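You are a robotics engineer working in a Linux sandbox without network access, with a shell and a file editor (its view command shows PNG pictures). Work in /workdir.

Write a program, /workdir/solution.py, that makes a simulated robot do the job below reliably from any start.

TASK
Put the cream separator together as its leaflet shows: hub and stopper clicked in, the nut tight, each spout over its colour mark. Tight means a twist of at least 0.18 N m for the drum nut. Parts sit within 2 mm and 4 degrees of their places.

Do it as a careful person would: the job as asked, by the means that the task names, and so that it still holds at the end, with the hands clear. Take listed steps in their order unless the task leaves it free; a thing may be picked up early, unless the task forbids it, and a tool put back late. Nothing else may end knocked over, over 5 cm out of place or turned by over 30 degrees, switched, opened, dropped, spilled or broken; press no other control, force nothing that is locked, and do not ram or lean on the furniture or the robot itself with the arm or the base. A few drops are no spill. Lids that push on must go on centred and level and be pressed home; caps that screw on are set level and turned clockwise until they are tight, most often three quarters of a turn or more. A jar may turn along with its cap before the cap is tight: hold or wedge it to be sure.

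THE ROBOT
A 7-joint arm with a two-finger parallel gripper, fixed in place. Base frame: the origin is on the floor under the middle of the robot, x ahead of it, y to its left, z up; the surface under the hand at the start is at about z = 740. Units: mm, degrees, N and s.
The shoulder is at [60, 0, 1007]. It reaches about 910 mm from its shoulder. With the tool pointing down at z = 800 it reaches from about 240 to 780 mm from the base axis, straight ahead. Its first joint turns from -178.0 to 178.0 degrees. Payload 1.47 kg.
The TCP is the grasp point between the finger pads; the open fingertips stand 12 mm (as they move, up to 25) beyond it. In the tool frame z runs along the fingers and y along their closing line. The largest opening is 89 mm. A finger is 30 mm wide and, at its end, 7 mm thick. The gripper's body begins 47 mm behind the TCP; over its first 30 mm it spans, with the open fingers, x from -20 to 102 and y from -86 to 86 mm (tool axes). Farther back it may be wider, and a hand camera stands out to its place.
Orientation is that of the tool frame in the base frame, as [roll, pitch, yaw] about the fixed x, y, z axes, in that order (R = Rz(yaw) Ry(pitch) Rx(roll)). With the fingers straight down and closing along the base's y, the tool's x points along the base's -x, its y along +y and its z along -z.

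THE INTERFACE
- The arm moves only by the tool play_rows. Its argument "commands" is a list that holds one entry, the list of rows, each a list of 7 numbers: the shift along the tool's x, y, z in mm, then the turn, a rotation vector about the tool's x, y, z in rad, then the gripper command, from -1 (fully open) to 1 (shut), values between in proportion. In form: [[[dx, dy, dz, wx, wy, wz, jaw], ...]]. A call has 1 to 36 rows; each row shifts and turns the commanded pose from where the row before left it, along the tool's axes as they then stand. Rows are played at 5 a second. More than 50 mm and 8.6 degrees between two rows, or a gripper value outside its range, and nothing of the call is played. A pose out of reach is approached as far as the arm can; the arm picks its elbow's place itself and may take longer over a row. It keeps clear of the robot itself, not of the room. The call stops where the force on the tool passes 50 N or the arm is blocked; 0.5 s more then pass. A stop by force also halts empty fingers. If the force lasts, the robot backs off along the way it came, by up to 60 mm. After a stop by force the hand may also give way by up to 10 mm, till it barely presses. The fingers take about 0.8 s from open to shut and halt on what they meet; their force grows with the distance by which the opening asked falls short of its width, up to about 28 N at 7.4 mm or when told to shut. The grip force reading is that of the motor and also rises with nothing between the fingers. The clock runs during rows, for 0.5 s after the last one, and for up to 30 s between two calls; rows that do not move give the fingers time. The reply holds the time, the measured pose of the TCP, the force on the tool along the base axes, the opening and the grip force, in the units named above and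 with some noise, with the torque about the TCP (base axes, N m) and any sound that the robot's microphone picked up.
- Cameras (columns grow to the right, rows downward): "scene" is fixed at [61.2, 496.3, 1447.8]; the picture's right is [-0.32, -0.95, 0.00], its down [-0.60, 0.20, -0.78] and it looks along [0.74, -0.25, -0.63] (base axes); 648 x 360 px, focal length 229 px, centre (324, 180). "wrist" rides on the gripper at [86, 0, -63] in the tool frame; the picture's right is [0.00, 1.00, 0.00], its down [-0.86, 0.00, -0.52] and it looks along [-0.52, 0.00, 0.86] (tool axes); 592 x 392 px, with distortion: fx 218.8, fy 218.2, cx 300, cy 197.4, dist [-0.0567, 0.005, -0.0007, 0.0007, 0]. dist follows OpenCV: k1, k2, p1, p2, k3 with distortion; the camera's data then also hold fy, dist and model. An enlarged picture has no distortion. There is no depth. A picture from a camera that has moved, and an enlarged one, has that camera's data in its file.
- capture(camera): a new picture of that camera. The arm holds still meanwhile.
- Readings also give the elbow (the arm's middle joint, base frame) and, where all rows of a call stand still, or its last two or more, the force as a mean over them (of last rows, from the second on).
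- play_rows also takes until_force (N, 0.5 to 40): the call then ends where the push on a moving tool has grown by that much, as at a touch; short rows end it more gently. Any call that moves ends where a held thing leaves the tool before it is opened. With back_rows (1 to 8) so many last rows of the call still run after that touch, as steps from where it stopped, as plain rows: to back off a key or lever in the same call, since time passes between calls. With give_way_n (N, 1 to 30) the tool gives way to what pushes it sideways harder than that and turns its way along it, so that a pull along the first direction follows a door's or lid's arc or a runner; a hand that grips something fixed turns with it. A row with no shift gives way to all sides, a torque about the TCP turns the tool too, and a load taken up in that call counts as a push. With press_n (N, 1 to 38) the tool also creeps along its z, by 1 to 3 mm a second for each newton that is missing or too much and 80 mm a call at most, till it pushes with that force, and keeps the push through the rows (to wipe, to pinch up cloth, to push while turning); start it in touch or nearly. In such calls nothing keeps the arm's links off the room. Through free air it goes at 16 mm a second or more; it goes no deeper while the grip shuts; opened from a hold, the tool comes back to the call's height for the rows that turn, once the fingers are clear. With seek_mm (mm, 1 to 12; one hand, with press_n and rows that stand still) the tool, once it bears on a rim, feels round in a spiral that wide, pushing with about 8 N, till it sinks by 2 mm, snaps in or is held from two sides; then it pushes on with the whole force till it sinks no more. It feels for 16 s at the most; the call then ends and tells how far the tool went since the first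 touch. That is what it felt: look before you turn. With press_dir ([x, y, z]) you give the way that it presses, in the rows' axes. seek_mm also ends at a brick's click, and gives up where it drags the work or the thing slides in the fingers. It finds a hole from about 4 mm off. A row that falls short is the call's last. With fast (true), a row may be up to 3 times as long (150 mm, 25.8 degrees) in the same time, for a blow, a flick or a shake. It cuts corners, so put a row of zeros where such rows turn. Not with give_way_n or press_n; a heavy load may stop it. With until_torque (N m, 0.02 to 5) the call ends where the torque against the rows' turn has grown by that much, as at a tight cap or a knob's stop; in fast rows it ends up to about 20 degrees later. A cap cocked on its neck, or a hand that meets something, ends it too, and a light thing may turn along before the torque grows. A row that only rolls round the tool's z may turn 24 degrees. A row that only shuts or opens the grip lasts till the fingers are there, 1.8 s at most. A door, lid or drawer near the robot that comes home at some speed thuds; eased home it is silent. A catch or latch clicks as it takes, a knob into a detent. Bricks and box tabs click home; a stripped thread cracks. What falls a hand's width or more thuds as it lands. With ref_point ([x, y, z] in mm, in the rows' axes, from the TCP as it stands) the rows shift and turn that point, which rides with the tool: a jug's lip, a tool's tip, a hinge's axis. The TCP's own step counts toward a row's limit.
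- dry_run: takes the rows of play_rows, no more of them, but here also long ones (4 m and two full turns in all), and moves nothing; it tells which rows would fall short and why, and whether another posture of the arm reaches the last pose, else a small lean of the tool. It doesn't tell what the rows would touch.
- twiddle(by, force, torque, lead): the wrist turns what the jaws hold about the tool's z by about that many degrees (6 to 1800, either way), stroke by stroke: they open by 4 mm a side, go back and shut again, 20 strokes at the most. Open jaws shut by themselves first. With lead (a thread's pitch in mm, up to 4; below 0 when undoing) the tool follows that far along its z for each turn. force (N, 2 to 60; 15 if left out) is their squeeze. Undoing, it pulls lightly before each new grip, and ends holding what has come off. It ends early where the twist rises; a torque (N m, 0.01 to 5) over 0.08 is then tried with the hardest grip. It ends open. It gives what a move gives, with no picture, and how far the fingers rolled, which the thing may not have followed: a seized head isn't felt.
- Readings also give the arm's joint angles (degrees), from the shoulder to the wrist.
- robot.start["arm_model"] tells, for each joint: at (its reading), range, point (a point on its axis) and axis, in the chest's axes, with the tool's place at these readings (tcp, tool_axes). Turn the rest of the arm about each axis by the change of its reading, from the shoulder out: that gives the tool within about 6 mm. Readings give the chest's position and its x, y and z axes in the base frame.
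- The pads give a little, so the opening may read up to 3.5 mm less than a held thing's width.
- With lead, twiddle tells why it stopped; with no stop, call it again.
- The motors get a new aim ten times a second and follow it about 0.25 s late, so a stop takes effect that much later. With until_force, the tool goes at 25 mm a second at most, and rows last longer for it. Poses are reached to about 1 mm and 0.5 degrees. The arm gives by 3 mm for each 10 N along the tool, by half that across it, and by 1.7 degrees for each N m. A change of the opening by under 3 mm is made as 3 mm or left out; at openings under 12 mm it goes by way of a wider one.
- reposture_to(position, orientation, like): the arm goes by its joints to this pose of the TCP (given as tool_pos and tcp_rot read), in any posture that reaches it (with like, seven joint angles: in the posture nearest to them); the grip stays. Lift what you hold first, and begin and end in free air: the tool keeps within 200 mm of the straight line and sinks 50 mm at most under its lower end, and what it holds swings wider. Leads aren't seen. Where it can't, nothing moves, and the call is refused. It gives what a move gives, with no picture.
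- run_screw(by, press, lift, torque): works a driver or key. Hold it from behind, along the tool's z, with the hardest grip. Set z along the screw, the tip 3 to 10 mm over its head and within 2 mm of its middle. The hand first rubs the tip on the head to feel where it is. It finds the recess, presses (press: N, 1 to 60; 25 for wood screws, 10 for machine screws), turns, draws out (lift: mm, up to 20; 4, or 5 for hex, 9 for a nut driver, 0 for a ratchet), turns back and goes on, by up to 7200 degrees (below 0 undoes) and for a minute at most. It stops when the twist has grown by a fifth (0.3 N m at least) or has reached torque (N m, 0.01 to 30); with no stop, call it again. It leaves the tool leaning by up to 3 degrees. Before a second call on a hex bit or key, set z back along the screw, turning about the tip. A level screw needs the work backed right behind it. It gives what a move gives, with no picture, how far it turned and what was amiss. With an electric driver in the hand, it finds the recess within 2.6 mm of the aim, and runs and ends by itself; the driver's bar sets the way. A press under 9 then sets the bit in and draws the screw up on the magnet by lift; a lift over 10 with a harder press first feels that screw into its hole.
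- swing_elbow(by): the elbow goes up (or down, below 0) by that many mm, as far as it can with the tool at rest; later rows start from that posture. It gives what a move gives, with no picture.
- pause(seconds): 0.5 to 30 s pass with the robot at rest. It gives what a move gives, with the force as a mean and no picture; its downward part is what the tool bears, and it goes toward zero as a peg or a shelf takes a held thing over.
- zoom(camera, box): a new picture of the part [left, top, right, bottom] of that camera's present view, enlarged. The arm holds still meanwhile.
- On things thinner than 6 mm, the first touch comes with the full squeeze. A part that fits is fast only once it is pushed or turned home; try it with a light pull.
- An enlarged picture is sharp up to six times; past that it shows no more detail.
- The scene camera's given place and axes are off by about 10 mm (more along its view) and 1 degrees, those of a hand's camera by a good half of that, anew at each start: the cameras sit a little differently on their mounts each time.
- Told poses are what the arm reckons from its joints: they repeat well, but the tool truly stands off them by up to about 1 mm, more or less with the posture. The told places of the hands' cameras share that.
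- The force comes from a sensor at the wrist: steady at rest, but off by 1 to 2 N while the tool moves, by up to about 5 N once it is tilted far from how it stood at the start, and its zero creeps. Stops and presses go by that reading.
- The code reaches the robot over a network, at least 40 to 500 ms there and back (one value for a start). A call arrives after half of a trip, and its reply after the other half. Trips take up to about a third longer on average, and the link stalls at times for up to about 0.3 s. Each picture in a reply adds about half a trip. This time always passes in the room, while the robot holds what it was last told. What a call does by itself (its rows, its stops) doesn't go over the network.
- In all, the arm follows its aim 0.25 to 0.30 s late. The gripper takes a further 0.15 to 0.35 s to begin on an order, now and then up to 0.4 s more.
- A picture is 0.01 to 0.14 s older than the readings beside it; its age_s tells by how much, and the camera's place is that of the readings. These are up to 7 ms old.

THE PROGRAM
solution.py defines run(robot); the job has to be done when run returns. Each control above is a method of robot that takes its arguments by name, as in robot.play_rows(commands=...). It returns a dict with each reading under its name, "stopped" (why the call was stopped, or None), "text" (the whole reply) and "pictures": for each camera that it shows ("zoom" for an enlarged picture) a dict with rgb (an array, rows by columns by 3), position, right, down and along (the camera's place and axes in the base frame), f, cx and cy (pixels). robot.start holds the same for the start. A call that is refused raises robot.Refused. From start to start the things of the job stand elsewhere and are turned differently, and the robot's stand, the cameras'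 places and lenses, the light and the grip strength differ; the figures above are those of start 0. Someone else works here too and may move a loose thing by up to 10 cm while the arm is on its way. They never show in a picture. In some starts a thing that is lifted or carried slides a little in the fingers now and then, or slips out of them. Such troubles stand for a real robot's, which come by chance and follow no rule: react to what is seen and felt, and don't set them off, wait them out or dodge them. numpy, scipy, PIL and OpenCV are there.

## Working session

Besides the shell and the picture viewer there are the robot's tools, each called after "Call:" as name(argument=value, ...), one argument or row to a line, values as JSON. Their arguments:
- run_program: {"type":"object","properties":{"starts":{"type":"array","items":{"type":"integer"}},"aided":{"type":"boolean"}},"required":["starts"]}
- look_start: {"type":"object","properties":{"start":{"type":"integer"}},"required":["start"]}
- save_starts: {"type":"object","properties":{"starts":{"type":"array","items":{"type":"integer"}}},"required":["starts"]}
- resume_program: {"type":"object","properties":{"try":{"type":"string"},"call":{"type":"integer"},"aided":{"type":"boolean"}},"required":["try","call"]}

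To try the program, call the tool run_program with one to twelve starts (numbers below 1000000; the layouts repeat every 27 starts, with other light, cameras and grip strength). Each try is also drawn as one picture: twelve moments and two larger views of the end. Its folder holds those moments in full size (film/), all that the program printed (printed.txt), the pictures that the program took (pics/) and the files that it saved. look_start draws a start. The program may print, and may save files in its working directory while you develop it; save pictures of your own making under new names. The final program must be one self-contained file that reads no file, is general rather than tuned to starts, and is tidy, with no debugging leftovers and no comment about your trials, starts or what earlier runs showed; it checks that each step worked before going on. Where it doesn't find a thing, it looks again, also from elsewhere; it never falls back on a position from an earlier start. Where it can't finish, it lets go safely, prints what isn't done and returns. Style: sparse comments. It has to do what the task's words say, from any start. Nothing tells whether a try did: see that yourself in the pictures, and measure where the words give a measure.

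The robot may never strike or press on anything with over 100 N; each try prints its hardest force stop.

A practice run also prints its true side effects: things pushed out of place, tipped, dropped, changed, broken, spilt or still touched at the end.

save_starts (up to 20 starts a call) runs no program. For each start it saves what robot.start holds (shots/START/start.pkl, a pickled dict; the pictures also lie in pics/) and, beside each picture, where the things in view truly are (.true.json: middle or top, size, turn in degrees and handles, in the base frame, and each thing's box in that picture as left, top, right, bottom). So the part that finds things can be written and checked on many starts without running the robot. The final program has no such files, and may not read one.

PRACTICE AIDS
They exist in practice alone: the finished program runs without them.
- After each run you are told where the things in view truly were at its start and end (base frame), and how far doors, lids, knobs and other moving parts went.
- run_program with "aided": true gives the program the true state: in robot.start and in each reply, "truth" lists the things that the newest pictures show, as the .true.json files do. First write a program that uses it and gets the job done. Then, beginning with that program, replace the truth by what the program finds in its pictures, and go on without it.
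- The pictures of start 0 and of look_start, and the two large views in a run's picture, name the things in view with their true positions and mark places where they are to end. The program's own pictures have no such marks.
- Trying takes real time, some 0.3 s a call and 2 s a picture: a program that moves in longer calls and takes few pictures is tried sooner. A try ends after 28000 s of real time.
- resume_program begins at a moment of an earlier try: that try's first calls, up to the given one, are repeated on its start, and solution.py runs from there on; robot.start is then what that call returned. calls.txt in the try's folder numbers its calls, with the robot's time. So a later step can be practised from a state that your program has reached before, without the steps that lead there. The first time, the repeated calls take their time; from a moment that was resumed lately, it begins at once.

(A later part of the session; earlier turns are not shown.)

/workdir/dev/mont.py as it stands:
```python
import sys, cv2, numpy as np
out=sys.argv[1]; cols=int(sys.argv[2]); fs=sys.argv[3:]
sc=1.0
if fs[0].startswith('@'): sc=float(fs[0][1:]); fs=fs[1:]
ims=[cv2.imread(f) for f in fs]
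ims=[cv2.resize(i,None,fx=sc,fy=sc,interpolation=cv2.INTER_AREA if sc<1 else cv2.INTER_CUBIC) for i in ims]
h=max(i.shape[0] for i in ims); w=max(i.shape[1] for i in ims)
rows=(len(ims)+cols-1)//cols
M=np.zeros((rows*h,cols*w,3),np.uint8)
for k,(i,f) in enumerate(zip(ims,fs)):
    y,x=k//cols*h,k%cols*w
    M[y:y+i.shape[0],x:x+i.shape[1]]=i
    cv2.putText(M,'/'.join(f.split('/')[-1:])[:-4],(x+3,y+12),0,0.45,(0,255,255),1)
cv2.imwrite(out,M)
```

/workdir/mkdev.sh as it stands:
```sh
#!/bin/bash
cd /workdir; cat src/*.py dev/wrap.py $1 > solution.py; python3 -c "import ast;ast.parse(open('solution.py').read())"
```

```bash
cd /workdir && cat src/h_worker.py
```

```text
# ---------------------------------------------------------------- moving about and looking

class Mishap(Exception):
    """Something is not as it was taken to be; the step can be tried again."""


class Stuck(Exception):
    """The job can't go on."""


def slant(toward, degrees):
    """A direction that points down, tipped toward a bearing."""
    return heading(toward) * np.sin(np.radians(degrees)) - UP * np.cos(np.radians(degrees))


def around(centre, reach, height=0.):
    return centre + np.vstack([heading(np.arange(0, 360, 30.)) * reach + UP * z for z in (0, height)])


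class Worker:
    def __init__(self, robot):
        self.robot, self.arm, self.camera = robot, Arm(robot), Camera(robot.start)
        self.kinematics = self.arm.kinematics
        self.scene = Scene(self.kinematics.shoulder)
        self.held, self.grip = None, None

    def azimuth(self, point):
        return bearing(point - self.scene.shoulder)

    def effort(self, poses, *others):
        """Joint angles for the poses and what it costs to get there, and to the poses beside them."""
        q, cost = self.kinematics.reach(poses)
        cost = cost + np.abs(q - self.arm.joints) @ [.5, .2, 0, .2, .3, .3, .35]
        for beside in others:
            cost += .5 * self.kinematics.solve([b.p for b in beside], [b.R for b in beside], q)[1]
        return q, cost

    def choose(self, poses, costs=0., least=20., ample=45., opening=None):
        room = Room(self.scene)
        q, effort = self.effort(poses)
        best, _ = cheapest(costs + effort, lambda i: crowding(min(room.gaps(
            poses[i], opening or self.arm.opening, self.held, self.kinematics.links(q[i]))), least, ample))
        if best is None:
            raise Mishap('there is no room for the hand')
        return poses[best]

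    def check_hold(self):
        if self.held and self.arm.opening < .45 * self.grip.width:
            shape, self.held = self.held.shape, None
            raise Mishap(f'the {shape.name} slipped out of the fingers')

    def route(self, goal):
        """A way to the goal on which the joints turn evenly, raised where it passes over things."""
        arm, room = self.arm, Room(self.scene)
        end = self.kinematics.reach([goal])[0][0]
        count = int(max(norm(goal.p - arm.pose.p) / 25, np.abs(end - arm.joints)[4:].max() / .13,
                        abs(wrap(self.azimuth(goal.p) - self.azimuth(arm.pose.p))) / 3)) + 2
        t = np.linspace(0, 1, count)[:, None]
        q = arm.joints + t * (end - arm.joints)
        p, R, links, _ = self.kinematics.forward(q)
        sag = np.linspace(arm.pose.p[2], goal.p[2], count) - p[:, 2]
        p += ((1 - t) * (arm.pose.p - p[0]) + t * (goal.p - p[-1])) * [1, 1, 0] + UP * sag[:, None]
        R[0], R[-1] = arm.pose.R, goal.R

        def gap(i, lift=0):
            return min(room.gaps(Pose(p[i] + UP * lift, R[i]), arm.opening, self.held, links[i] + UP * (sag[i] + lift)))

        way = np.r_[0, np.cumsum(norm(np.diff(p, axis=0)) + 100 * norm(np.diff(R[..., 0], axis=0)))]
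        need = np.minimum(np.minimum(gap(0) + .3 * way, gap(-1) + .3 * (way[-1] - way)), 26) - 1
        lifts = np.array([next((lift for lift in range(0, 330, 15) if gap(i, lift) >= need[i]), 0) for i in range(count)])
        last = gap(-1)
        z = np.pad(np.where(lifts > 0, p[:, 2] + lifts, 0), 1)
        z = np.maximum(p[:, 2], np.max([z[:-2], z[1:-1], z[2:]], 0))
        p[:, 2] = np.minimum(np.maximum.accumulate(z), np.maximum.accumulate(z[::-1])[::-1])
        for _ in range(5):
            far = ~np.isfinite(self.kinematics.solve(p, R, q)[1]) & (norm((p - self.scene.shoulder)[:, :2]) > 550)
            if not far.any():
                break
            p[far] -= 10 * heading(self.azimuth(p[far]))
        return [Pose(*pose) for pose in zip(p, R)] + [goal], end, last

    def travel(self, goal):
        arm = self.arm
        for attempt in range(4):
            path, joints, gap = self.route(goal)
            path.reverse()
            slow = 1
            while gap < 35 and slow < len(path) and norm(path[slow].p - goal.p) < 35 - gap:
                slow += 1
            if gap >= 35:
                arm.move(*path[::-1], step=30.)
            elif arm.move(*path[:slow - 1:-1], step=30.):
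                arm.feel(*path[slow - 1::-1], force=8., step=5.)
            self.check_hold()
            off = max(norm(arm.pose.p - goal.p), 2 * angle(arm.pose.R.T, goal.R.T).max())
            if off < 3:
                return
            if arm.stopped and 'force' in arm.stopped:
                arm.shift(UP * 30)
                raise Mishap('the hand met something on its way')
            if attempt and arm.shift(UP * 80):
                arm.jump(goal.shifted(UP * 80), joints)
        raise Mishap('the arm does not get there')

    def photo(self, points=None):
        height, width = self.camera.picture['rgb'].shape[:2]
        box = [0, 0, width, height] if points is None else self.camera.box(self.arm.pose, points)
        return View(self.robot.zoom(camera='wrist', box=box)['pictures']['zoom'], self.camera, self.arm.opening)

    def look(self, points, along, distance=270., aim=(0, -.2), yaw=None):
        """Brings the camera to see the points along about that direction, and takes a picture."""
        target, poses, costs = (points.min(0) + points.max(0)) / 2, [], []
        for turned, pitch, more in product(range(0, 360, 15), range(-10, 70, 10), (0, 50, 110)):
            R = tool_down(turned, pitch)
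            eye = Pose(R=R) * self.camera.mount
            ray = eye.R @ unit([*aim, 1])
            poses.append(Pose(target - (distance + more) * ray - eye.p, R))
            costs.append((angle(ray, along) / 8) ** 2 + more / 20 + (0 if yaw is None else (wrap(turned - yaw) / 20) ** 2))
            for shape, pose in self.scene.tower[::4]:
                if norm((pose.p - target)[:2]) > 90:
                    line = np.linspace(target, target - distance * ray, 12)
                    costs[-1] += 3 * np.any((norm((line - pose.p)[:, :2]) < 90) & (line[:, 2] < pose.p[2] + shape.height))
        if not self.held and self.arm.jaw > -1:
            self.arm.grip(FULLY_OPEN)
        self.travel(self.choose(poses, np.array(costs), 35., 60.))
        return self.photo(points)

    def scan(self, spots, sides=(-70, 70), reach=125.):
        views = []
        for side in sides:
            views += [self.look(around(spot, reach, 30), slant(self.azimuth(spot) + side, 20)) for spot in spots]
            spots = spots[::-1]
        return views

    def sweep(self, offset):
        """Wide pictures of all that lies around the robot."""
        azimuths = np.arange(-45, 100, 28) + offset
        views = []
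        for azimuth in azimuths[::1 if self.azimuth(self.arm.pose.p) < 25 else -1]:
            pose = Pose(at_height(self.scene.shoulder, 1030 + abs(offset) * 3) + 450 * heading(azimuth), tool_down(azimuth, 36))
            if self.arm.jump(pose, self.kinematics.reach([pose])[0][0]):
                views.append(self.photo())
        return views

    def get_bearings(self):
        """Finds the boards and the housing, and on the housing the camera's true place."""
        scene, views = self.scene, []
        for offset in (0, 14, -10):
            views += self.sweep(offset)
            boards = find_boards(views, scene.shoulder)
            if boards:
                grid = level_grid(at_height((boards[0].p + boards[1].p) / 2, TABLE + 4), 400, 6.)
                found = [thing for view in views for thing in detect([HOUSING], [view], grid)]
                if found:
                    break
        else:
            raise Stuck('the boards and the housing were not found')
        scene.lay_out(boards, views)
        self.align_camera(max(found, key=lambda thing: thing.score * thing.views[0].scale(thing.middle)).pose.p)
        scene.lay_out(find_boards(views, scene.shoulder) or boards, views)

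    def align_camera(self, spot):
        stations = [(-130, 15, 230, (.45, -.3)), (-80, 25, 200, (-.5, -.25)), (-30, 20, 300, (.7, -.45)),
                    (10, -10, 190, (0, -.1)), (50, 25, 290, (-.7, -.4)), (95, 5, 210, (0, -.45)), (140, 20, 240, (.3, -.1))]
        sightings = []
        for _ in range(4):
            for yaw, tip, distance, aim in stations:
                yaw += self.azimuth(spot)
                view = self.look(around(at_height(spot, TABLE), 100, 100), slant(yaw + 180, tip), distance, aim, yaw)
                for shape, pose in detect([HOUSING], [view], level_grid(at_height(spot, TABLE + 4), 130)):
                    thing = judge(shape, Pose(pose(shape.middle) - shape.middle), [view], slack=(20, 20, 20, 1))
                    sightings.append((view, view.pose.local(thing.pose((0, 0, 90)))))
                    spot = thing.pose.p
            stations.reverse()
            if len(sightings) >= 6:
                spot, errors = calibrate(self.camera, sightings[-9:])
                if np.mean(errors < 1) > .8:
                    self.scene.base = Pose(spot)
                    return
        raise Stuck('the housing could not be measured')

    def survey(self, shapes, sides=(-70, 70), rests=None):
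        """Looks over the whole table for the shapes; takes what it finds as the loose things."""
        scene = self.scene
        left, right = scene.boards
        spots = [left((x, y, 0)) for x, y in ((-105, -100), (-105, 115), (105, -100), (105, 115))]
        spots += [(left((0, 150, 0)) + right((0, 150, 0))) / 2]
        spots += [right((x, y, 0)) for x, y in ((-95, 110), (-95, -95), (105, 110), (105, -95))]
        views = self.scan(spots, sides)
        scene.boards = find_boards(views, scene.shoulder) or scene.boards
        self.place_tower(views_of(scene.tower[0], views), 8.)
        scene.loose = []
        scene.loose = detect(shapes, views, level_grid(at_height((left.p + right.p) / 2, TABLE + 6), 620), scene.others(), rests)
        scene.unknown_top = None
        return views

    def search(self, shapes, spot, sides=(-70, 70), rests=None):
        """Looks around a spot for the shapes, and adds what it finds to the loose things."""
        spot = at_height(spot, TABLE + 6)
        found = detect(shapes, self.scan([spot], sides, 140.), level_grid(spot, 200), self.scene.others(), rests)
        self.scene.loose += found
        return found

    def place_tower(self, views, reach=3., others=()):
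        """Brings the tower's place up to date; tells whether it showed there."""
        scene = self.scene
        starts = [scene.base] + [scene.base.shifted(heading(a) * reach) for a in range(0, 360, 90) if reach > 3]
        pose, share = max((fit(scene.showing, start, views, 3., (10, 10, .02, .01, .01), others) for start in starts),
                          key=lambda result: result[1])
        if share > .25:
            scene.base = pose
        return share > .25

    def find_tower(self):
        """Looks for the housing afresh, with all that is on it."""
        scene = self.scene
        spot, top = scene.base.p, scene.top
        for side in (180, 90, -90, 0):
            view = self.look(around(spot, 170, top), slant(self.azimuth(spot) + side, 15), 330.)
            shape, place = max(scene.showing, key=lambda part: (part[0].radius > 50, part[1].p[2]))
            for guess in guesses(shape, [view], level_grid(spot + place.p + UP * 4, 150), (0,), 3):
                scene.base = Pose(at_height(guess.middle, spot[2]), scene.base.R)
                if self.place_tower([view], 8.):
                    return
            scene.base = Pose(spot, scene.base.R)
        raise Stuck('the housing is no longer to be found')
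```

```bash
cd /workdir && cat src/i_job.py
```

```text
# ---------------------------------------------------------------- the job

STEPS = [(HUB, 84), (GASKET, 92), *((DISC, 94 + 5 * i) for i in range(5)), (NECKED, 119), (HOOD, 96), (NUT, 150),
         (SKIM, 90), (CREAM, 126), (CHAMBER, 162), (FLOAT, 171), (BOWL, 188), (STOPPER, 201)]
# How far above its seat a part may be let go, and the push with which it is set down.
RELEASE = {HUB: (11, 7), GASKET: (2.5, 3), DISC: (None, 3), NECKED: (None, 3), HOOD: (2.5, 6), NUT: (11.5, 4),
           FLOAT: (4, 3), STOPPER: (7, 5)}
STEM_LEDGE, TWIST = 132, .27
BESIDE = [np.zeros(3), *(1.2 * heading(np.arange(0, 720, 144.))), *(2.4 * heading(np.arange(0, 1080, 135.)))]


def stance(shape, tool):
    """How a part stands to its seat when let go: the gasket tilts, to keep the fingers off the hub's stem."""
    if shape is not GASKET:
        return Pose()
    out = unit(tool.p * [1, 1, 0])
    return Pose().turned(turn(np.cross(UP, out), 28), out * shape.radius).shifted(-.5 * out)


class Job(Worker):
    def __init__(self, robot):
        super().__init__(robot)
        self.steps, self.marks, self.shunned = list(STEPS), {}, []
        self.last_seen = {}

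    # ------------------------------------------------------------ planning

    def mark(self, shape):
        """The bearing of a spout's mark on the housing."""
        scene = self.scene
        base, found = self.marks.get(shape, (None, None))
        if base is not None and norm(base.p - scene.base.p) < 4:
            return found
        toward = self.azimuth(scene.base.p) + (135 if shape is SKIM else 225)
        for side in (0, 60, -60, 120, -120, 180, 30, -30):
            for _ in range(2):
                view = self.look(around(scene.base.p, 90, 100), slant(toward + side + 180, 38), 250.)
                if not self.place_tower([view]):
                    self.find_tower()
                    continue
                found = find_mark(shape.colour, scene.base, [view], scene.others()[:len(scene.loose)] + scene.tower[1:])
                if found is None:
                    break
                self.marks[shape] = scene.base, found
                if abs(wrap(found - bearing(view.pose.p - scene.base.p))) < 35:
                    return found
                toward = found - side
            if shape in self.marks and self.marks[shape][0] is scene.base:
                return self.marks[shape][1]
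        raise Stuck(f'the mark for the {shape.name} was not found')

    def seats(self, shape, height):
        yaws = [self.mark(shape)] if len(shape.lines) else range(0, 360, 20)
        return [Pose(self.scene.base.p + UP * height, turn(UP, yaw)) for yaw in yaws]

    def best_seat(self, shape, grip, tool, seats, room, costs=0.):
        """The tool's pose for setting down a part held that way, and its cost."""
        poses = [seat * stance(shape, tool) * tool for seat in seats]
        q, effort = self.effort(poses, [pose.shifted(UP * 90) for pose in poses])
        lift = UP * (6 if shape in (DISC, NECKED) else 3 if shape is FLOAT else 0)

        def extra(i):
            gap, floor = room.gaps(poses[i].shifted(lift), grip.width + 6, links=self.kinematics.links(q[i]))
            return crowding(gap, -4, 4) + crowding(floor, -3, -2)

        best, cost = cheapest(effort + costs, extra)
        return None if best is None else poses[best], cost

    def plan(self, thing, seats=()):
        """The best way to take the thing, such that it can also be set on one of the seats."""
        ways, room, cloud, known = grasps(thing), Room(self.scene, thing), thing.cloud, {}
        tools = [thing.pose * way.tool for way in ways]
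        q, costs = self.effort(tools, [t.shifted(UP * 50) for t in tools], [t.shifted(-55 * t.axis) for t in tools])
        for pose in self.shunned:
            costs += [4 * (norm(t.p - pose.p) < 15 and abs(t.R[:, 1] @ pose.R[:, 1]) > .95) for t in tools]

        def extra(i):
            grip, tool, links = ways[i].grip, tools[i], self.kinematics.links(q[i])
            tool = tool.shifted(tool.axis * (finger_tip(grip.width) - finger_tip(grip.opening)))
            gap, floor = room.gaps(tool, grip.opening, links=links)
            cost = crowding(gap, 0, 7) + (crowding(floor, -2.5, -.5) if grip.shallow else crowding(floor, .3, 2))
            if cost < np.inf:
                cost += crowding(Room.nearest(cloud, tool, hand_boxes(grip.opening)), 1, 3)
                cost += crowding(min(min(room.gaps(tool.shifted(-d * tool.axis), grip.opening)) for d in (25, 55)), 0, 7)
            if seats and cost < np.inf:
                local = ways[i].tool
                key = i if len(thing.shape.lines) else (grip, *np.round([*local.R[2], local.p[2], norm(local.p)], 2))
                if key not in known:
                    known[key] = self.best_seat(thing.shape, grip, local, seats, room)[1]
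                cost += known[key]
            return cost

        best, cost = cheapest(costs + [way.cost for way in ways], extra)
        return (None if best is None else ways[best]), cost

    # ------------------------------------------------------------ taking

    def locate(self, shape):
        """The loose thing of that shape that is best taken next, searching for it if need be."""
        scene = self.scene
        wanted = [step[0] for step in self.steps]
        for attempt in range(5):
            missing = list(wanted)
            for thing in scene.loose:
                missing.remove(thing.shape)
            if shape not in missing or (attempt > 2 and missing.count(shape) < wanted.count(shape)):
                return max((thing for thing in scene.loose if thing.shape is shape),
                           key=lambda thing: thing.middle[2] - .02 * norm(thing.middle - scene.base.p))
            spot = self.last_seen.get(shape)
            if attempt < 2 and spot is not None:
                self.search(missing, spot, (0, 180) if attempt else (-70, 70), (0, 90, 108, 180) if attempt else None)
            elif 2 <= attempt < 4:
                self.survey(wanted, (-70, 70) if attempt == 2 else (0, 180))
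        raise Stuck(f'the {shape.name} was not found')

    def forget(self, thing):
        self.scene.loose.remove(thing)
        self.last_seen[thing.shape] = thing.middle

    def confirm(self, thing):
        """Looks at the thing from where the hand is; tells how far it was from where it was thought."""
        view, others = self.photo(around(thing.middle, thing.shape.extent + 18)), self.scene.others(thing)
        if thing.middle[2] > self.scene.base.p[2] + 80:
            now = settle(thing, [view], others, ())
        else:
            now = settle(thing, [view], others)
        moved = norm(now.middle - thing.middle)
        if now.score < .2 or moved > 12:
            self.forget(thing)
            raise Mishap(f'the {thing.shape.name} is not where it was')
        if now.pose.tilt > 1 and thing.views:
            both = settle(now, [view] + thing.views[:2], others)
            if judge(now.shape, both.pose, [view], others, 1., (.3, .3, .3, .5)).score > .85 * now.score:
                now = both
        thing.pose, thing.views = now.pose, [view] + thing.views
        return moved

    def pick(self, thing, seats=()):
        """Takes the thing and lifts it; False if there is no way to."""
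        arm = self.arm
        for attempt in range(4):
            way, _ = self.plan(thing, seats)
            if way is None:
                return False
            grip, tool = way.grip, thing.pose * way.tool
            ready = tool.shifted(-55 * tool.axis)
            there = norm(ready.p - arm.pose.p) < 20 and angle(ready.R.T, arm.pose.R.T).max() < 18
            if abs(arm.opening - grip.opening) > 3:
                arm.grip(grip.opening)
            self.travel(ready)
            if attempt and there or attempt == 3:
                break
            self.confirm(thing)
        self.close_on(thing, grip, tool)
        self.forget(thing)
        held = arm.pose.inverse() * thing.pose
        self.held, self.grip = Thing(thing.shape, held.shifted(-Y_AXIS * (held * way.tool).p[1])), grip
        for rise, step in ((14, 3.), (28, 8.)):
            arm.move(arm.pose.shifted(UP * rise), step=step)
            self.check_hold()
        return True

    def close_on(self, thing, grip, tool):
        arm, axis = self.arm, tool.axis
        growth = finger_tip(grip.width) - finger_tip(grip.opening)
        touched = arm.feel(tool.shifted(-7 * axis), force=4., step=4.)
        if not touched:
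            arm.move(tool.shifted(-7 * axis))
            touched = arm.feel(tool.shifted(axis * (growth + 1.5) * grip.shallow), step=1.2)
        short = (tool.p - arm.pose.p) @ axis + growth
        if not touched or short < 2 + .3 * grip.reaches[-1]:
            if touched:
                arm.shift(-axis * growth)
            arm.grip(0)
            if abs(arm.opening - grip.width + .5) < (3.5 if grip.width > 6 else 2.6):
                return
            arm.grip(grip.opening)
        arm.shift(-55 * axis)
        self.shunned.append(tool)
        self.forget(thing)
        raise Mishap(f'the fingers did not get round the {thing.shape.name}')

    def in_the_way(self, thing):
        """Loose things near the thing, the nearest first, each with whether it lies on it."""
        rows, own = [], thing.cloud[::2]
        for other in self.scene.loose:
            if other is not thing and norm(other.middle - thing.middle) < other.shape.extent + thing.shape.extent + 30:
                d = other.cloud[::2, None] - own
                over = (norm(d[..., :2]) < 2.5) & (d[..., 2] > 0)
                rows.append((norm(d).min(), other, over.sum() > 2 * np.sum((norm(d[..., :2]) < 2.5) & (d[..., 2] < 0)) + 1))
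        return [(other, on) for gap, other, on in sorted(rows, key=lambda row: row[0]) if gap < 30]

    def set_aside(self, thing, seats=()):
        """Lays the thing down where there is room, turned so that it can be taken to the seats."""
        scene, shape = self.scene, thing.shape
        start = thing.middle
        if not self.pick(thing):
            return False
        self.sight_held(self.photo((self.arm.pose * self.held.pose)(shape.cloud)))
        now, room = self.arm.pose * self.held.pose, Room(scene)
        rest = min(shape.rests, key=lambda tilt: abs(tilt - now.tilt))
        R = swing(now.axis, -slant(bearing(now.axis) + 180, rest)) @ now.R
        left, right = scene.boards
        places, costs = [], []
        for along, depth in product(np.linspace(-.2, 1.2, 25), range(-90, 170, 30)):
            spot = left((0, depth, 0)) * (1 - along) + right((0, depth, 0)) * along
            levels = scene.level(around(spot, shape.extent + 12))
            free = min(norm(room.points[:, :2] - spot[:2]).min() - shape.extent, 45)
            if np.ptp(levels) == 0 and free > 12 and norm((spot - left((43, -113, 0)))[:2]) > shape.extent + 50:
                for yaw in range(0, 360, 30):
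                    turned = turn(UP, yaw) @ R
                    places.append(Pose(at_height(spot - turned @ shape.middle, levels[0] - shape.lowest(turned)), turned))
                    costs.append(norm(spot - start) / 150 - free / 8 + ((norm((spot - scene.shoulder)[:2]) - 540) / 90) ** 2
                                 + (rest > 0) * (wrap(bearing(turned[:, 2]) - self.azimuth(spot) - 180) / 90) ** 2)
        tool, costs = self.held.pose.inverse(), np.array(costs)
        for _ in range(12):
            goal = self.best_seat(None, self.grip, tool, places, room, costs)[0] if places else None
            if goal is None:
                break
            laid = Thing(shape, goal * self.held.pose)
            if not seats or self.plan(laid, seats)[1] < 25:
                self.travel(goal.shifted(UP * 20))
                self.arm.feel(goal.shifted(-UP * 3), force=2.5)
                self.check_hold()
                self.let_go()
                scene.loose.append(laid)
                return True
            costs += [9 * (norm(place.p - laid.pose.p) < 70 and angle(place.axis, laid.pose.axis) < 20) for place in places]
        raise Stuck(f'there is no room to lay down the {shape.name}')

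    def let_go(self):
        arm, shape = self.arm, self.held.shape
        self.last_seen[shape], self.held = (arm.pose * self.held.pose)(shape.middle), None
        arm.grip(14 if shape is GASKET else self.grip.width + max(.7 * self.grip.slack, 8))
        back = UP if shape is GASKET else -arm.pose.axis
        arm.move(arm.pose.shifted(back * 20), step=5.)
        arm.shift(back * 35)

    # ------------------------------------------------------------ putting on

    def sight_held(self, view):
        """Brings the held part's place in the fingers up to date."""
        tool, (shape, pose) = view.tool, self.held
        pose, pads = tool * pose, tool((0, 0, finger_tip(self.grip.width) - 5))
        starts = [pose] + [pose.shifted(s * 4 * tool.R[:, k]) for k in (0, 2) for s in (-1, 1)]
        starts += [pose.turned(turn(tool.R[:, 1], a), pads) for a in (-16, -8, 8, 16)]
        slack = (6, 3 if self.grip.radius else .4, 6, 10)
        tries = [judge(shape, start, [view], self.scene.others(), 2.5, slack, tool.R) for start in starts]
        tries[0].score *= 1.05
        best = best_of(tries)
        if best.score > .15:
            self.held.pose = tool.inverse() * best.pose
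        return best.score > .15

    def goal(self, height):
        """The tool's pose that sets the held part on its seat, turning it no more than needed."""
        shape, pose = self.held
        tilt = stance(shape, pose.inverse())
        now = self.arm.pose * pose * tilt.inverse()
        R = turn(UP, self.marks[shape][1]) if len(shape.lines) else swing(now.axis, UP) @ now.R
        return Pose(self.scene.base.p + UP * height, R) * tilt * pose.inverse()

    def put_on(self, height, seats):
        arm, scene, shape = self.arm, self.scene, self.held.shape
        goal, _ = self.best_seat(shape, self.grip, self.held.pose.inverse(), seats, Room(scene))
        if goal is None:
            raise Mishap(f'the {shape.name} lies badly in the fingers')
        above = scene.top - height + 12 if shape not in (FLOAT, STOPPER) else 26
        above, views = UP * max(above, 22), []
        aside = -unit(goal.R[:, 0] * [1, 1, 0]) * (50 if shape.radius > 50 else 0)
        self.travel(goal.shifted(above + UP * 25 + aside))
        for attempt in range(6):
            part = Thing(shape, arm.pose * self.held.pose)
            views = views[-1:] + [self.photo(np.vstack([part.cloud, around(scene.base.p + UP * max(height, 96), 62)]))]
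            self.sight_held(views[-1])
            if not self.place_tower(views[-1:], others=[(shape, arm.pose * self.held.pose)]) and not attempt:
                self.find_tower()
                self.travel(self.goal(height).shifted(above + UP * 25 + aside))
                continue
            goal = self.goal(height)
            off = max(norm(goal.p + above - arm.pose.p), angle(goal.R.T, arm.pose.R.T).max())
            arm.move(goal.shifted(above), step=10.)
            self.check_hold()
            if off < 3:
                break
        self.lower(goal, height, above[2])
        self.let_go()

    def lower(self, goal, height, above):
        """Lowers the held part till it is near enough its seat; where it catches, tries beside."""
        arm, shape = self.arm, self.held.shape
        enough, push = RELEASE.get(shape, (1.8, 6))
        if enough is None:
            enough, goal = STEM_LEDGE - height - 5, goal.shifted(UP * 5)
        for beside in BESIDE:
            aim = goal.shifted(beside)
            arm.move(aim.shifted(UP * above), step=5.)
            arm.move(aim.shifted(UP * above))
            arm.feel(aim.shifted(-UP * (1 + push / 2)), force=push)
            self.check_hold()
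            left = arm.pose.p[2] - goal.p[2]
            if left < enough:
                return
            above = left + 3 + push / 2
            arm.shift(UP * (3 + push / 2))
        arm.shift(UP * 15)
        raise Mishap(f'the {shape.name} does not go on')

    # ------------------------------------------------------------ making sure

    def inspect(self, shape, height):
        """The part as it now sits on the tower."""
        scene, seat = self.scene, Pose(self.scene.base.p + UP * height, turn(UP, self.marks.get(shape, (0, 0))[1]))
        points = around(seat.p, max(shape.bounds.max(), 40), shape.height)
        views = [self.photo(points)]
        for side in (60, -120, None):
            tries = [judge(shape, seat.shifted(UP * z), views, scene.others(), 3., (5, 5, 8, 10)) for z in (0, 4, 9, 18)]
            tries[0].score *= 1.05
            thing = settle(best_of(tries), views, scene.others(), ())
            if self.sits(thing, height) or side is None:
                return thing
            views = views[-1:] + [self.look(points, slant(self.azimuth(seat.p) + side, 25), 200.)]

    def sits(self, thing, height):
        d = thing.pose.p - self.scene.base.p - UP * height
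        high = RELEASE[thing.shape][0] + 1 if thing.shape in (HUB, STOPPER, NUT) else 1.6
        fits = thing.score > .2 and norm(d[:2]) < (2.5 if high > 2 else 1.7) and -3 < d[2] < high
        if fits and len(thing.shape.lines):
            fits = abs(wrap(bearing(thing.pose.R[:, 0]) - self.mark(thing.shape))) < 2.5
        return fits and thing.pose.tilt < (9 if high > 2 else 2.5)

    def over_axis(self, level, opening, wrist=None):
        """Brings the upright hand over the tower with its finger ends at that level."""
        arm, point = self.arm, self.scene.base.p + UP * (level - finger_tip(opening))
        poses = [Pose(point, tool_down(yaw)) for yaw in range(0, 360, 15)]
        costs = 0. if wrist is None else ((np.degrees(self.kinematics.reach(poses)[0][:, 6]) - wrist) / 30) ** 2
        pose = self.choose(poses, costs, -20., 10., opening)
        arm.grip(opening)
        self.travel(pose.shifted(UP * 15))
        arm.move(pose)
        return pose

    def touch(self, pose, level):
        """Feels down from the pose for a top that should be at the level; tells how much higher it is."""
        arm = self.arm
        aim = Pose(at_height(pose.p, self.scene.base.p[2] + level - finger_tip(arm.opening)), pose.R)
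        if not arm.feel(aim.shifted(UP * 5), step=3.):
            arm.feel(aim.shifted(-UP * 4), step=1.)
        return arm.pose.p[2] - aim.p[2]

    def press_home(self, level, clicks):
        """Presses a part's top till it clicks, giving way sideways so as not to drag the tower."""
        arm = self.arm
        pose = self.over_axis(level + 20, 0.)
        arm.rest(3)
        free = arm.force
        self.touch(pose, level)
        for _ in range(24):
            arm.rest(2)
            force = arm.force - free
            if force[2] > (12 if arm.clicks > clicks else 41):
                break
            step = np.r_[np.clip(.17 * force[:2], -1, 1), -1.6] @ arm.pose.R
            arm.play([[*step, 0, 0, 0, arm.jaw]])
        arm.move(pose.shifted(UP * 10), step=4.)
        if arm.clicks > clicks:
            return True
        arm.move(pose)
        high = self.touch(pose, level)
        arm.move(pose)
        return abs(high) < 1.2

    def stacked(self, level):
        """Feels on both sides of the stem whether the discs stand as high as they should."""
        pose = self.over_axis(self.scene.top + 14, 23.)
        for _ in range(3):
            high = self.touch(pose, level)
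            if high < 2:
                break
            self.arm.feel(self.arm.pose.shifted(-UP * 6), force=7.)
            self.arm.shift(UP * 12)
            pose = Pose(pose.p, pose.R @ turn(UP, -60 * np.sign(self.arm.joints[6])))
            self.arm.move(pose)
        self.arm.move(pose)
        return high

    def tighten(self, nut, height):
        """Screws the nut down and tries its twist; tells whether it is tight on the hood."""
        arm = self.arm
        pose = self.over_axis(self.scene.top + 8, NUT.radius * 2 + 10, -70)
        arm.feel(Pose(at_height(pose.p, min(nut.pose.p[2], self.scene.base.p[2] + height + 11) + 3 - finger_tip(34)), pose.R))
        arm.grip(0)
        arm.play([[0, 0, 0, 0, 0, np.radians(10), arm.jaw]] * 12, press_n=5, until_torque=.3)
        tight = False
        for _ in range(5):
            arm.note(self.robot.twiddle(by=1800, force=15, torque=.3, lead=1.5))
            if 'torque' in (arm.stopped or ''):
                tight = self.holds_twist()
                if tight:
                    break
        arm.grip(NUT.radius * 2 + 10)
        arm.shift(UP * 30)
        pose = self.over_axis(self.scene.top + 8, 23.)
        high = self.touch(pose, height + NUT.height)
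        arm.move(pose)
        return tight and abs(high) < 2

    def holds_twist(self):
        arm = self.arm
        arm.rest(3)
        free = arm.twist
        arm.grip(0)
        for _ in range(15):
            arm.play([[0, 0, 0, 0, 0, np.radians(1), arm.jaw]])
            if arm.twist - free > TWIST:
                break
        tight = arm.twist - free > TWIST
        arm.grip(NUT.radius * 2 + 10)
        return tight

    def secure(self, shape, height, clicks):
        """Finishes the part that was put on; where it sits wrong, counts it as loose again."""
        scene = self.scene
        if shape in (DISC, NECKED):
            if abs(self.stacked(height + shape.height)) < 2:
                return True
        thing = self.inspect(shape, height)
        if shape not in (DISC, NECKED) and self.sits(thing, height):
            scene.built.append((shape, Pose(UP * height, thing.pose.R if len(shape.lines) else np.eye(3))))
            done = (self.press_home(height + shape.height, clicks) if shape in (HUB, STOPPER)
                    else self.tighten(thing, height) if shape is NUT else True)
            scene.built.pop()
            if done:
                return True
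        if thing.score > .2:
            scene.loose.append(thing)
        return False

    # ------------------------------------------------------------ the steps

    def attempt(self, shape, height):
        scene, clicks = self.scene, self.arm.clicks
        seats = self.seats(shape, height)
        if not self.held:
            thing = self.locate(shape)
            near = self.in_the_way(thing)
            for other, on in near:
                if on and self.set_aside(other):
                    return False
            if not self.pick(thing, seats):
                if not (self.set_aside(thing, seats) or any(self.set_aside(other) for other, _ in near)):
                    self.forget(thing)
                    raise Mishap(f'there is no way to take the {shape.name}')
                return False
        self.put_on(height, seats)
        if not self.secure(shape, height, clicks):
            raise Mishap(f'the {shape.name} does not sit right')
        scene.built.append((shape, Pose(UP * height, turn(UP, self.marks.get(shape, (0, 0))[1]))))
        return True

    def mount(self, shape, height):
        for _ in range(10):
            try:
                if self.attempt(shape, height):
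                    return
            except Mishap as mishap:
                print(f'Trying again: {mishap}.')
                if not self.held:
                    self.last_seen.setdefault(shape, self.arm.pose.p)
        raise Stuck(f'the {shape.name} could not be put on')

    def assemble(self):
        self.get_bearings()
        self.survey([shape for shape, _ in self.steps])
        while self.steps:
            self.mount(*self.steps[0])
            self.steps.pop(0)

    def withdraw(self):
        self.arm.shift(UP * 60)


def run(robot):
    job = Job(robot)
    try:
        job.assemble()
        print('The cream separator is put together.')
    except (Stuck, Mishap) as trouble:
        print(f'Stopped: {trouble}. Not put on: {", ".join(shape.name for shape, _ in job.steps)}.')
    job.withdraw()
```

```bash
cd /workdir && sed -i 's/^class DEV: .*/class DEV: t0=time.time(); truth=[]; time=0; n=0; job=None; pics=[]/' dev/wrap.py && cat /tmp/tw.py && ./mkdev.sh /tmp/tw.py && python3 -c "
import solution" && echo ok
```

```text
def tweak(j):
    j.mount=lambda *a: None
ok
```

Call:
run_program(
  starts=[20],
  aided=true,
)

```text
start 20: the program ran to its end; ended at 157 s after 64 calls; force stops 0; side effects: none; picture: runs/028_start20/film.png
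truly, at the start (base frame, mm): separator housing middle [435.0, -27.0, 790.0], turned -88.0 degrees; rubber gasket middle [330.0, 200.0, 760.0], turned -91.0 degrees; cone disc middle [432.0, 370.0, 767.0], turned -90.0 degrees; cone disc middle [370.0, 290.0, 759.0], turned 76.0 degrees; cone disc middle [431.0, 198.0, 767.0], turned -90.0 degrees; cone disc middle [430.0, 112.0, 767.0], turned -90.0 degrees; cone disc middle [357.0, 150.0, 759.0], turned 134.0 degrees; long necked disc middle [264.0, 266.0, 758.0], turned -140.0 degrees; drum hood middle [541.0, 211.0, 777.0], turned -90.0 degrees; skim milk spout middle [351.0, -225.0, 771.0], turned 48.0 degrees; cream spout middle [324.0, -386.0, 771.0], turned -10.0 degrees; float chamber middle [601.0, 356.0, 765.0], turned 69.0 degrees; hollow float middle [473.0, -483.0, 754.0], turned 1.0 degrees; milk bowl middle [601.0, -207.0, 781.0], turned -90.0 degrees; drum hub middle [540.0, 116.0, 790.0], turned -90.0 degrees; drum nut middle [280.0, 64.0, 751.0], turned -168.0 degrees
truly, at the end (base frame, mm): separator housing middle [435.0, -27.0, 790.0], turned -88.0 degrees; rubber gasket middle [330.0, 200.0, 760.0], turned -91.0 degrees; cone disc middle [432.0, 370.0, 767.0], turned -90.0 degrees; cone disc middle [370.0, 290.0, 759.0], turned 76.0 degrees; cone disc middle [431.0, 198.0, 767.0], turned -90.0 degrees; cone disc middle [430.0, 112.0, 767.0], turned -90.0 degrees; cone disc middle [357.0, 150.0, 759.0], turned 134.0 degrees; long necked disc middle [264.0, 266.0, 758.0], turned -140.0 degrees; drum hood middle [541.0, 211.0, 777.0], turned -90.0 degrees; skim milk spout middle [351.0, -225.0, 771.0], turned 48.0 degrees; cream spout middle [324.0, -386.0, 771.0], turned -10.0 degrees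; float chamber middle [601.0, 356.0, 765.0], turned 69.0 degrees; hollow float middle [473.0, -483.0, 754.0], turned 1.0 degrees; milk bowl middle [601.0, -207.0, 781.0], turned -90.0 degrees; drum hub middle [540.0, 116.0, 790.0], turned -90.0 degrees; drum nut middle [280.0, 64.0, 751.0], turned -168.0 degrees
[  57|  49] camera [3.1, 3.1, -2.3] [-0.8, 0.3, -0.2] base [433.4, -27.3, 739.9] err [-1.6, -0.3, -0.1] tilt 0.0/0
[ 125| 100]   tower True 0.23 [433.0, -27.4, 739.9] err [-2.0, -0.4, -0.1] tilt 0.0/0
[ 125| 173] survey; boards [([443.5, 242.5], -90.0), ([427.0, -302.0], -90.0)] screens [[-2.5, 266.7], [-6.8, 300.5], [342.4, 4.5]]
[ 125| 173]     skim milk spout [329.0, -206.5, 772.6] 0.65 err [-1.6, 0.1, 1.6] tilt 0.2/0 yaw 1.6
[ 125| 173]     cream spout [327.2, -358.6, 772.2] 0.60 err [-1.6, 0.3, 1.2] tilt 0.3/0 yaw -0.4
[ 125| 173]     long necked disc [263.8, 267.0, 759.7] 0.66 err [-0.2, 1.0, 1.7] tilt 15.7/15
[ 125| 173]     stopper [483.3, -252.8, 760.7] 0.58 no truth
[ 125| 173]     cone disc [430.9, 370.8, 768.5] 0.60 err [-1.1, 0.8, 1.5] tilt 0.5/0
[ 125| 173]     cone disc [429.2, 112.7, 767.0] 0.60 err [-0.8, 0.7, 0.0] tilt 0.0/0
[ 125| 173]     hood [540.1, 210.7, 778.1] 0.52 err [-0.9, -0.3, 1.1] tilt 0.8/0
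[ 125| 173]     float [472.1, -482.9, 756.1] 0.58 err [-0.9, 0.1, 2.1] tilt 21.0/18
[ 125| 173]     cone disc [429.8, 198.8, 768.3] 0.57 err [-1.2, 0.8, 1.3] tilt 0.7/0
[ 125| 173]     gasket [329.3, 200.4, 761.5] 0.51 err [-0.7, 0.4, 1.5] tilt 1.3/0
[ 125| 173]     nut [279.1, 64.3, 752.5] 0.60 err [-0.9, 0.3, 1.5] tilt 22.1/20
[ 125| 173]     hub [539.6, 115.8, 791.9] 0.44 err [-0.4, -0.2, 1.9] tilt 0.2/0
[ 125| 173]     float chamber [601.2, 355.8, 761.7] 0.39 err [0.2, -0.2, -3.3] tilt 11.3/11
[ 125| 173]     cone disc [356.6, 150.6, 760.5] 0.48 err [-0.4, 0.6, 1.5] tilt 0.7/0
[ 125| 173]     cone disc [369.1, 290.2, 759.0] 0.48 err [-0.9, 0.2, -0.0] tilt 0.0/0
[ 125| 173]     milk bowl [598.6, -208.4, 776.7] 0.29 err [-2.4, -1.4, -4.3] tilt 2.3/9
The cream separator is put together.
[ 157| 188] end, calls 64
```

```bash
cd /workdir && ./mkdev.sh
```

```text
(no output)
```

Call:
run_program(
  starts=[20],
  aided=true,
)

```text
start 20: the program ran to its end; ended at 421 s after 172 calls; force stops 0; side effects: none; picture: runs/029_start20/film.png
truly, at the start (base frame, mm): separator housing middle [435.0, -27.0, 790.0], turned -88.0 degrees; rubber gasket middle [330.0, 200.0, 760.0], turned -91.0 degrees; cone disc middle [432.0, 370.0, 767.0], turned -90.0 degrees; cone disc middle [370.0, 290.0, 759.0], turned 76.0 degrees; cone disc middle [431.0, 198.0, 767.0], turned -90.0 degrees; cone disc middle [430.0, 112.0, 767.0], turned -90.0 degrees; cone disc middle [357.0, 150.0, 759.0], turned 134.0 degrees; long necked disc middle [264.0, 266.0, 758.0], turned -140.0 degrees; drum hood middle [541.0, 211.0, 777.0], turned -90.0 degrees; skim milk spout middle [351.0, -225.0, 771.0], turned 48.0 degrees; cream spout middle [324.0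, -386.0, 771.0], turned -10.0 degrees; float chamber middle [601.0, 356.0, 765.0], turned 69.0 degrees; hollow float middle [473.0, -483.0, 754.0], turned 1.0 degrees; milk bowl middle [601.0, -207.0, 781.0], turned -90.0 degrees; drum hub middle [540.0, 116.0, 790.0], turned -90.0 degrees; drum nut middle [280.0, 64.0, 751.0], turned -168.0 degrees
truly, at the end (base frame, mm): separator housing middle [435.0, -27.0, 790.0], turned -88.0 degrees; rubber gasket middle [330.0, 200.0, 760.0], turned -91.0 degrees; cone disc middle [432.0, 370.0, 767.0], turned -90.0 degrees; cone disc middle [370.0, 290.0, 759.0], turned 76.0 degrees; cone disc middle [431.0, 198.0, 767.0], turned -90.0 degrees; cone disc middle [430.0, 112.0, 767.0], turned -90.0 degrees; cone disc middle [357.0, 150.0, 759.0], turned 134.0 degrees; long necked disc middle [264.0, 266.0, 758.0], turned -140.0 degrees; drum hood middle [541.0, 211.0, 777.0], turned -90.0 degrees; skim milk spout middle [351.0, -225.0, 771.0], turned 48.0 degrees; cream spout middle [324.0, -386.0, 771.0], turned -10.0 degrees; float chamber middle [601.0, 356.0, 765.0], turned 69.0 degrees; hollow float middle [473.0, -483.0, 754.0], turned 1.0 degrees; milk bowl middle [601.0, -207.0, 781.0], turned -90.0 degrees; drum hub middle [434.0, -27.0, 865.0], turned -128.0 degrees; drum nut middle [280.0, 64.0, 751.0], turned -168.0 degrees
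.0/0
[ 298| 358]     cone disc [430.9, 370.2, 767.7] 0.60 err [-1.1, 0.2, 0.7] tilt 0.5/0
[ 298| 358]     nut [278.7, 63.3, 750.2] 0.65 err [-1.3, -0.7, -0.8] tilt 22.3/20
[ 298| 358]     cone disc [356.3, 149.9, 759.0] 0.56 err [-0.7, -0.1, -0.0] tilt 0.0/0
[ 298| 358]     milk bowl [600.7, -207.2, 775.6] 0.37 err [-0.3, -0.2, -5.4] tilt 10.5/9
[ 298| 358]     hub [784.7, 18.8, 759.4] 0.32 err [350.7, 45.8, -105.6] tilt 104.5/0
[ 298| 359]   plan hub None
[ 298| 360]   plan hub None
Trying again: there is no way to take the hub.
[ 342| 386] search ['hub'] [('hub', [948.4, -10.9, 766.2], '0.32', 'err [514.4, 16.1, -98.8] tilt 104.5/0')]
[ 342| 386]   plan hub None
[ 342| 387]   plan hub None
Trying again: there is no way to take the hub.
[ 352| 398] search ['hub'] [('hub', [934.1, -199.9, 767.0], '0.21', 'err [500.1, -172.9, -98.0] tilt 110.1/0')]
[ 352| 398]   plan hub None
[ 352| 399]   plan hub None
Trying again: there is no way to take the hub.
[ 363| 411] search ['hub'] [('hub', [802.3, -388.9, 766.0], '0.32', 'err [368.3, -361.9, -99.0] tilt 101.1/0')]
[ 363| 411]   plan hub None
[ 363| 412]   plan hub None
Trying again: there is no way to take the hub.
[ 375| 424] search ['hub'] [('hub', [973.7, -329.1, 765.2], '0.43', 'err [539.7, -302.1, -99.8] tilt 100.8/0')]
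[ 375| 425]   plan hub None
[ 375| 425]   plan hub None
Trying again: there is no way to take the hub.
[ 384| 436] search ['hub'] [('hub', [910.1, -220.7, 768.5], '0.30', 'err [476.1, -193.7, -96.5] tilt 99.7/0')]
[ 384| 436]   plan hub None
[ 384| 437]   plan hub None
Trying again: there is no way to take the hub.
[ 395| 449] search ['hub'] [('hub', [919.0, -310.0, 764.0], '0.25', 'err [485.0, -283.0, -101.0] tilt 108.6/0')]
[ 395| 450]   plan hub None
[ 395| 450]   plan hub None
Trying again: there is no way to take the hub.
[ 403| 460] search ['hub'] [('hub', [900.5, -248.9, 764.5], '0.34', 'err [466.5, -221.9, -100.5] tilt 94.8/0')]
[ 403| 461]   plan hub None
[ 403| 461]   plan hub None
Trying again: there is no way to take the hub.
[ 414| 472] search ['hub'] [('hub', [1071.1, -147.4, 764.5], '0.29', 'err [637.1, -120.4, -100.5] tilt 97.0/0')]
[ 414| 472]   plan hub None
[ 414| 473]   plan hub None
Trying again: there is no way to take the hub.
Stopped: the hub could not be put on. Not put on: hub, gasket, cone disc, cone disc, cone disc, cone disc, cone disc, long necked disc, hood, nut, skim milk spout, cream spout, float chamber, float, milk bowl, stopper.
[ 420| 476] end, calls 172
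```

```bash
cd /workdir && head -60 runs/029_start20/printed.txt | cut -c1-220; ls runs/029_start20
```

```text
[  56|  48] camera [3.1, 4.8, -1.9] [-0.3, 0.2, -0.2] base [433.4, -27.1, 739.6] err [-1.6, -0.1, -0.4] tilt 0.0/0
[ 124|  95]   tower True 0.24 [432.6, -27.4, 739.6] err [-2.4, -0.4, -0.4] tilt 0.0/0
[ 124| 163] survey; boards [([443.5, 242.5], -90.0), ([427.4, -303.5], -89.1)] screens [[-6.2, 270.5], [11.1, 300.6], [344.2, 2.1]]
[ 124| 163]     skim milk spout [328.9, -206.3, 771.0] 0.77 err [-1.7, 0.2, 0.0] tilt 0.0/0 yaw 1.7
[ 124| 163]     cream spout [327.0, -358.4, 771.0] 0.74 err [-1.8, 0.5, 0.0] tilt 0.0/0 yaw 1.2
[ 124| 163]     float chamber [599.8, 355.8, 765.9] 0.71 err [-1.2, -0.2, 0.9] tilt 10.6/11
[ 124| 163]     float [471.9, -482.9, 754.5] 0.73 err [-1.1, 0.1, 0.5] tilt 21.5/18
[ 124| 163]     stopper [483.2, -252.4, 760.5] 0.63 no truth
[ 124| 163]     long necked disc [263.1, 266.6, 758.2] 0.68 err [-0.9, 0.6, 0.2] tilt 15.3/15
[ 124| 163]     hood [539.9, 210.7, 777.0] 0.56 err [-1.1, -0.3, 0.0] tilt 0.0/0
[ 124| 163]     gasket [329.2, 200.4, 760.0] 0.60 err [-0.8, 0.4, -0.0] tilt 0.0/0
[ 124| 163]     cone disc [431.0, 370.6, 767.0] 0.63 err [-1.0, 0.6, 0.0] tilt 0.0/0
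[ 124| 163]     cone disc [429.2, 112.2, 767.9] 0.61 err [-0.8, 0.2, 0.9] tilt 0.2/0
[ 124| 163]     nut [278.8, 63.8, 750.7] 0.68 err [-1.2, -0.2, -0.3] tilt 22.0/20
[ 124| 163]     cone disc [429.9, 198.7, 767.0] 0.60 err [-1.1, 0.7, 0.0] tilt 0.0/0
[ 124| 163]     hub [539.3, 115.3, 790.0] 0.47 err [-0.7, -0.7, 0.0] tilt 0.0/0
[ 124| 163]     cone disc [356.6, 150.1, 759.0] 0.54 err [-0.4, 0.1, 0.0] tilt 0.0/0
[ 124| 163]     cone disc [369.2, 290.1, 759.0] 0.49 err [-0.8, 0.1, 0.0] tilt 0.0/0
[ 124| 163]     milk bowl [600.8, -207.8, 776.8] 0.28 err [-0.2, -0.8, -4.2] tilt 11.7/9
[ 124| 166]   plan hub cost 1.8 w 18 lean 16 tool tilt 16 [538.3, 119.3, 816.1] q [19, 18, 0, 121, -23, 44, 111]
[ 161| 184]   confirm hub moved 0.6 0.71 err [-0.4, -0.1, 0.0] tilt 0.0/0
[ 161| 187]   plan hub cost 1.4 w 18 lean 24 tool tilt 24 [537.9, 122.3, 816.9] q [23, 20, 0, 119, -32, 49, 121]
[ 174| 195]   gripped w 17.6 short 0.4 q [42, 21, -20, 120, -23, 47, 115]
[ 180| 202]   held 0.65 shift [1.9, 0.1, 0.4] turn 0.8 err [-1.8, -0.4, 0.3] tilt 0.8/0
[ 180| 202]   tower True 0.47 [433.5, -27.3, 739.6] err [-1.5, -0.3, -0.4] tilt 0.0/0
[ 182| 204]   held 0.69 shift [0.1, 0.0, -0.1] turn 0.2 err [-1.5, -0.5, 0.2] tilt 0.4/1
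[ 182| 204]   tower True 0.49 [433.7, -27.2, 739.6] err [-1.3, -0.2, -0.4] tilt 0.0/0
[ 189| 211]      . play_rows 84 stopped in row 17: the force on the tool changed by as much as was ask [] [438.2, -18.6, 893.2] F [0.7, -2.6, 0.2] w 17.6
[ 189| 211]   lowered [0.2, 0.3, 3.0] F [0.7, -2.6, 0.2] q [34, -2, -26, 131, -23, 66, 136]
[ 194| 214]   inspect 0.56 [-0.2, -0.0, 3.2] err [-0.7, -0.5, 1.9] tilt 0.5/0 views 1
[ 201| 219]      . play_rows 91 stopped in row 16: the force on the tool changed by as much as was ask [] [434.0, -27.9, 929.8] F [-0.7, -0.2, 1.0] w 0.0
Trying again: the hand met something on its way.
[ 217| 232] search ['hub'] []
[ 229| 243] search ['hub'] []
[ 298| 293]   tower True 0.25 [432.7, -27.0, 739.6] err [-2.3, -0.0, -0.4] tilt 0.0/0
[ 298| 358] survey; boards [([443.5, 242.5], -90.0), ([427.3, -302.0], -89.3)] screens [[-6.2, 270.5], [11.4, 300.8], [345.7, 3.6]]
[ 298| 358]     skim milk spout [328.7, -206.5, 771.0] 0.75 err [-1.9, 0.1, -0.0] tilt 0.0/0 yaw 1.4
[ 298| 358]     cream spout [327.0, -358.4, 771.0] 0.71 err [-1.7, 0.5, 0.0] tilt 0.0/0 yaw 1.2
[ 298| 358]     float chamber [599.7, 355.8, 765.7] 0.69 err [-1.3, -0.2, 0.7] tilt 11.3/11
[ 298| 358]     stopper [482.8, -252.8, 760.6] 0.67 no truth
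[ 298| 358]     long necked disc [263.1, 266.5, 757.9] 0.68 err [-0.9, 0.5, -0.1] tilt 15.4/15
[ 298| 358]     float [471.9, -483.0, 754.4] 0.70 err [-1.1, 0.0, 0.4] tilt 20.5/18
[ 298| 358]     hood [539.9, 210.9, 777.0] 0.58 err [-1.1, -0.1, 0.0] tilt 0.0/0
[ 298| 358]     cone disc [429.0, 112.0, 767.0] 0.65 err [-1.0, 0.0, 0.0] tilt 0.0/0
[ 298| 358]     cone disc [429.8, 198.3, 767.0] 0.64 err [-1.2, 0.3, 0.0] tilt 0.0/0
[ 298| 358]     gasket [329.1, 200.2, 760.0] 0.61 err [-0.9, 0.2, -0.0] tilt 0.0/0
[ 298| 358]     cone disc [369.3, 290.0, 759.0] 0.62 err [-0.7, 0.0, -0.0] tilt 0.0/0
[ 298| 358]     cone disc [430.9, 370.2, 767.7] 0.60 err [-1.1, 0.2, 0.7] tilt 0.5/0
[ 298| 358]     nut [278.7, 63.3, 750.2] 0.65 err [-1.3, -0.7, -0.8] tilt 22.3/20
[ 298| 358]     cone disc [356.3, 149.9, 759.0] 0.56 err [-0.7, -0.1, -0.0] tilt 0.0/0
[ 298| 358]     milk bowl [600.7, -207.2, 775.6] 0.37 err [-0.3, -0.2, -5.4] tilt 10.5/9
[ 298| 358]     hub [784.7, 18.8, 759.4] 0.32 err [350.7, 45.8, -105.6] tilt 104.5/0
[ 298| 359]   plan hub None
[ 298| 360]   plan hub None
Trying again: there is no way to take the hub.
[ 342| 386] search ['hub'] [('hub', [948.4, -10.9, 766.2], '0.32', 'err [514.4, 16.1, -98.8] tilt 104.5/0')]
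[ 342| 386]   plan hub None
[ 342| 387]   plan hub None
Trying again: there is no way to take the hub.
[ 352| 398] search ['hub'] [('hub', [934.1, -199.9, 767.0], '0.21', 'err [500.1, -172.9, -98.0] tilt 110.1/0')]
calls.txt
film
film.png
o064_tower.jpg
o068_see_hub.jpg
o078_tower.jpg
o080_tower.jpg
o088_inspect_hub.jpg
o139_tower.jpg
pics
pics.pkl
printed.txt
solution.py
```

```bash
cd /workdir && python3 dev/mont.py /tmp/m.png 2 runs/029_start20/o068_see_hub.jpg runs/029_start20/o078_tower.jpg runs/029_start20/o080_tower.jpg runs/029_start20/o088_inspect_hub.jpg; sed -n 64,94p runs/029_start20/calls.txt | cut -c1-200
```

```text
64 124.2 s zoom
65 155.9 s play_rows
66 159.1 s play_rows
67 160.9 s play_rows
68 161.1 s zoom
69 165.2 s play_rows
70 166.7 s play_rows
71 169.9 s play_rows
72 170.8 s play_rows
73 172.7 s play_rows
74 174.1 s play_rows
75 175.8 s play_rows
76 177.2 s play_rows
77 180.4 s play_rows
78 180.5 s zoom
79 182.1 s play_rows
80 182.2 s zoom
81 183.4 s play_rows
82 184.3 s play_rows
83 185.2 s play_rows
84 189.2 s play_rows
85 190.4 s play_rows
86 192.1 s play_rows
87 193.6 s play_rows
88 193.7 s zoom
89 195.5 s play_rows
90 196.9 s play_rows
91 200.7 s play_rows
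92 202.2 s play_rows
93 204.3 s play_rows
94 207.8 s play_rows
```

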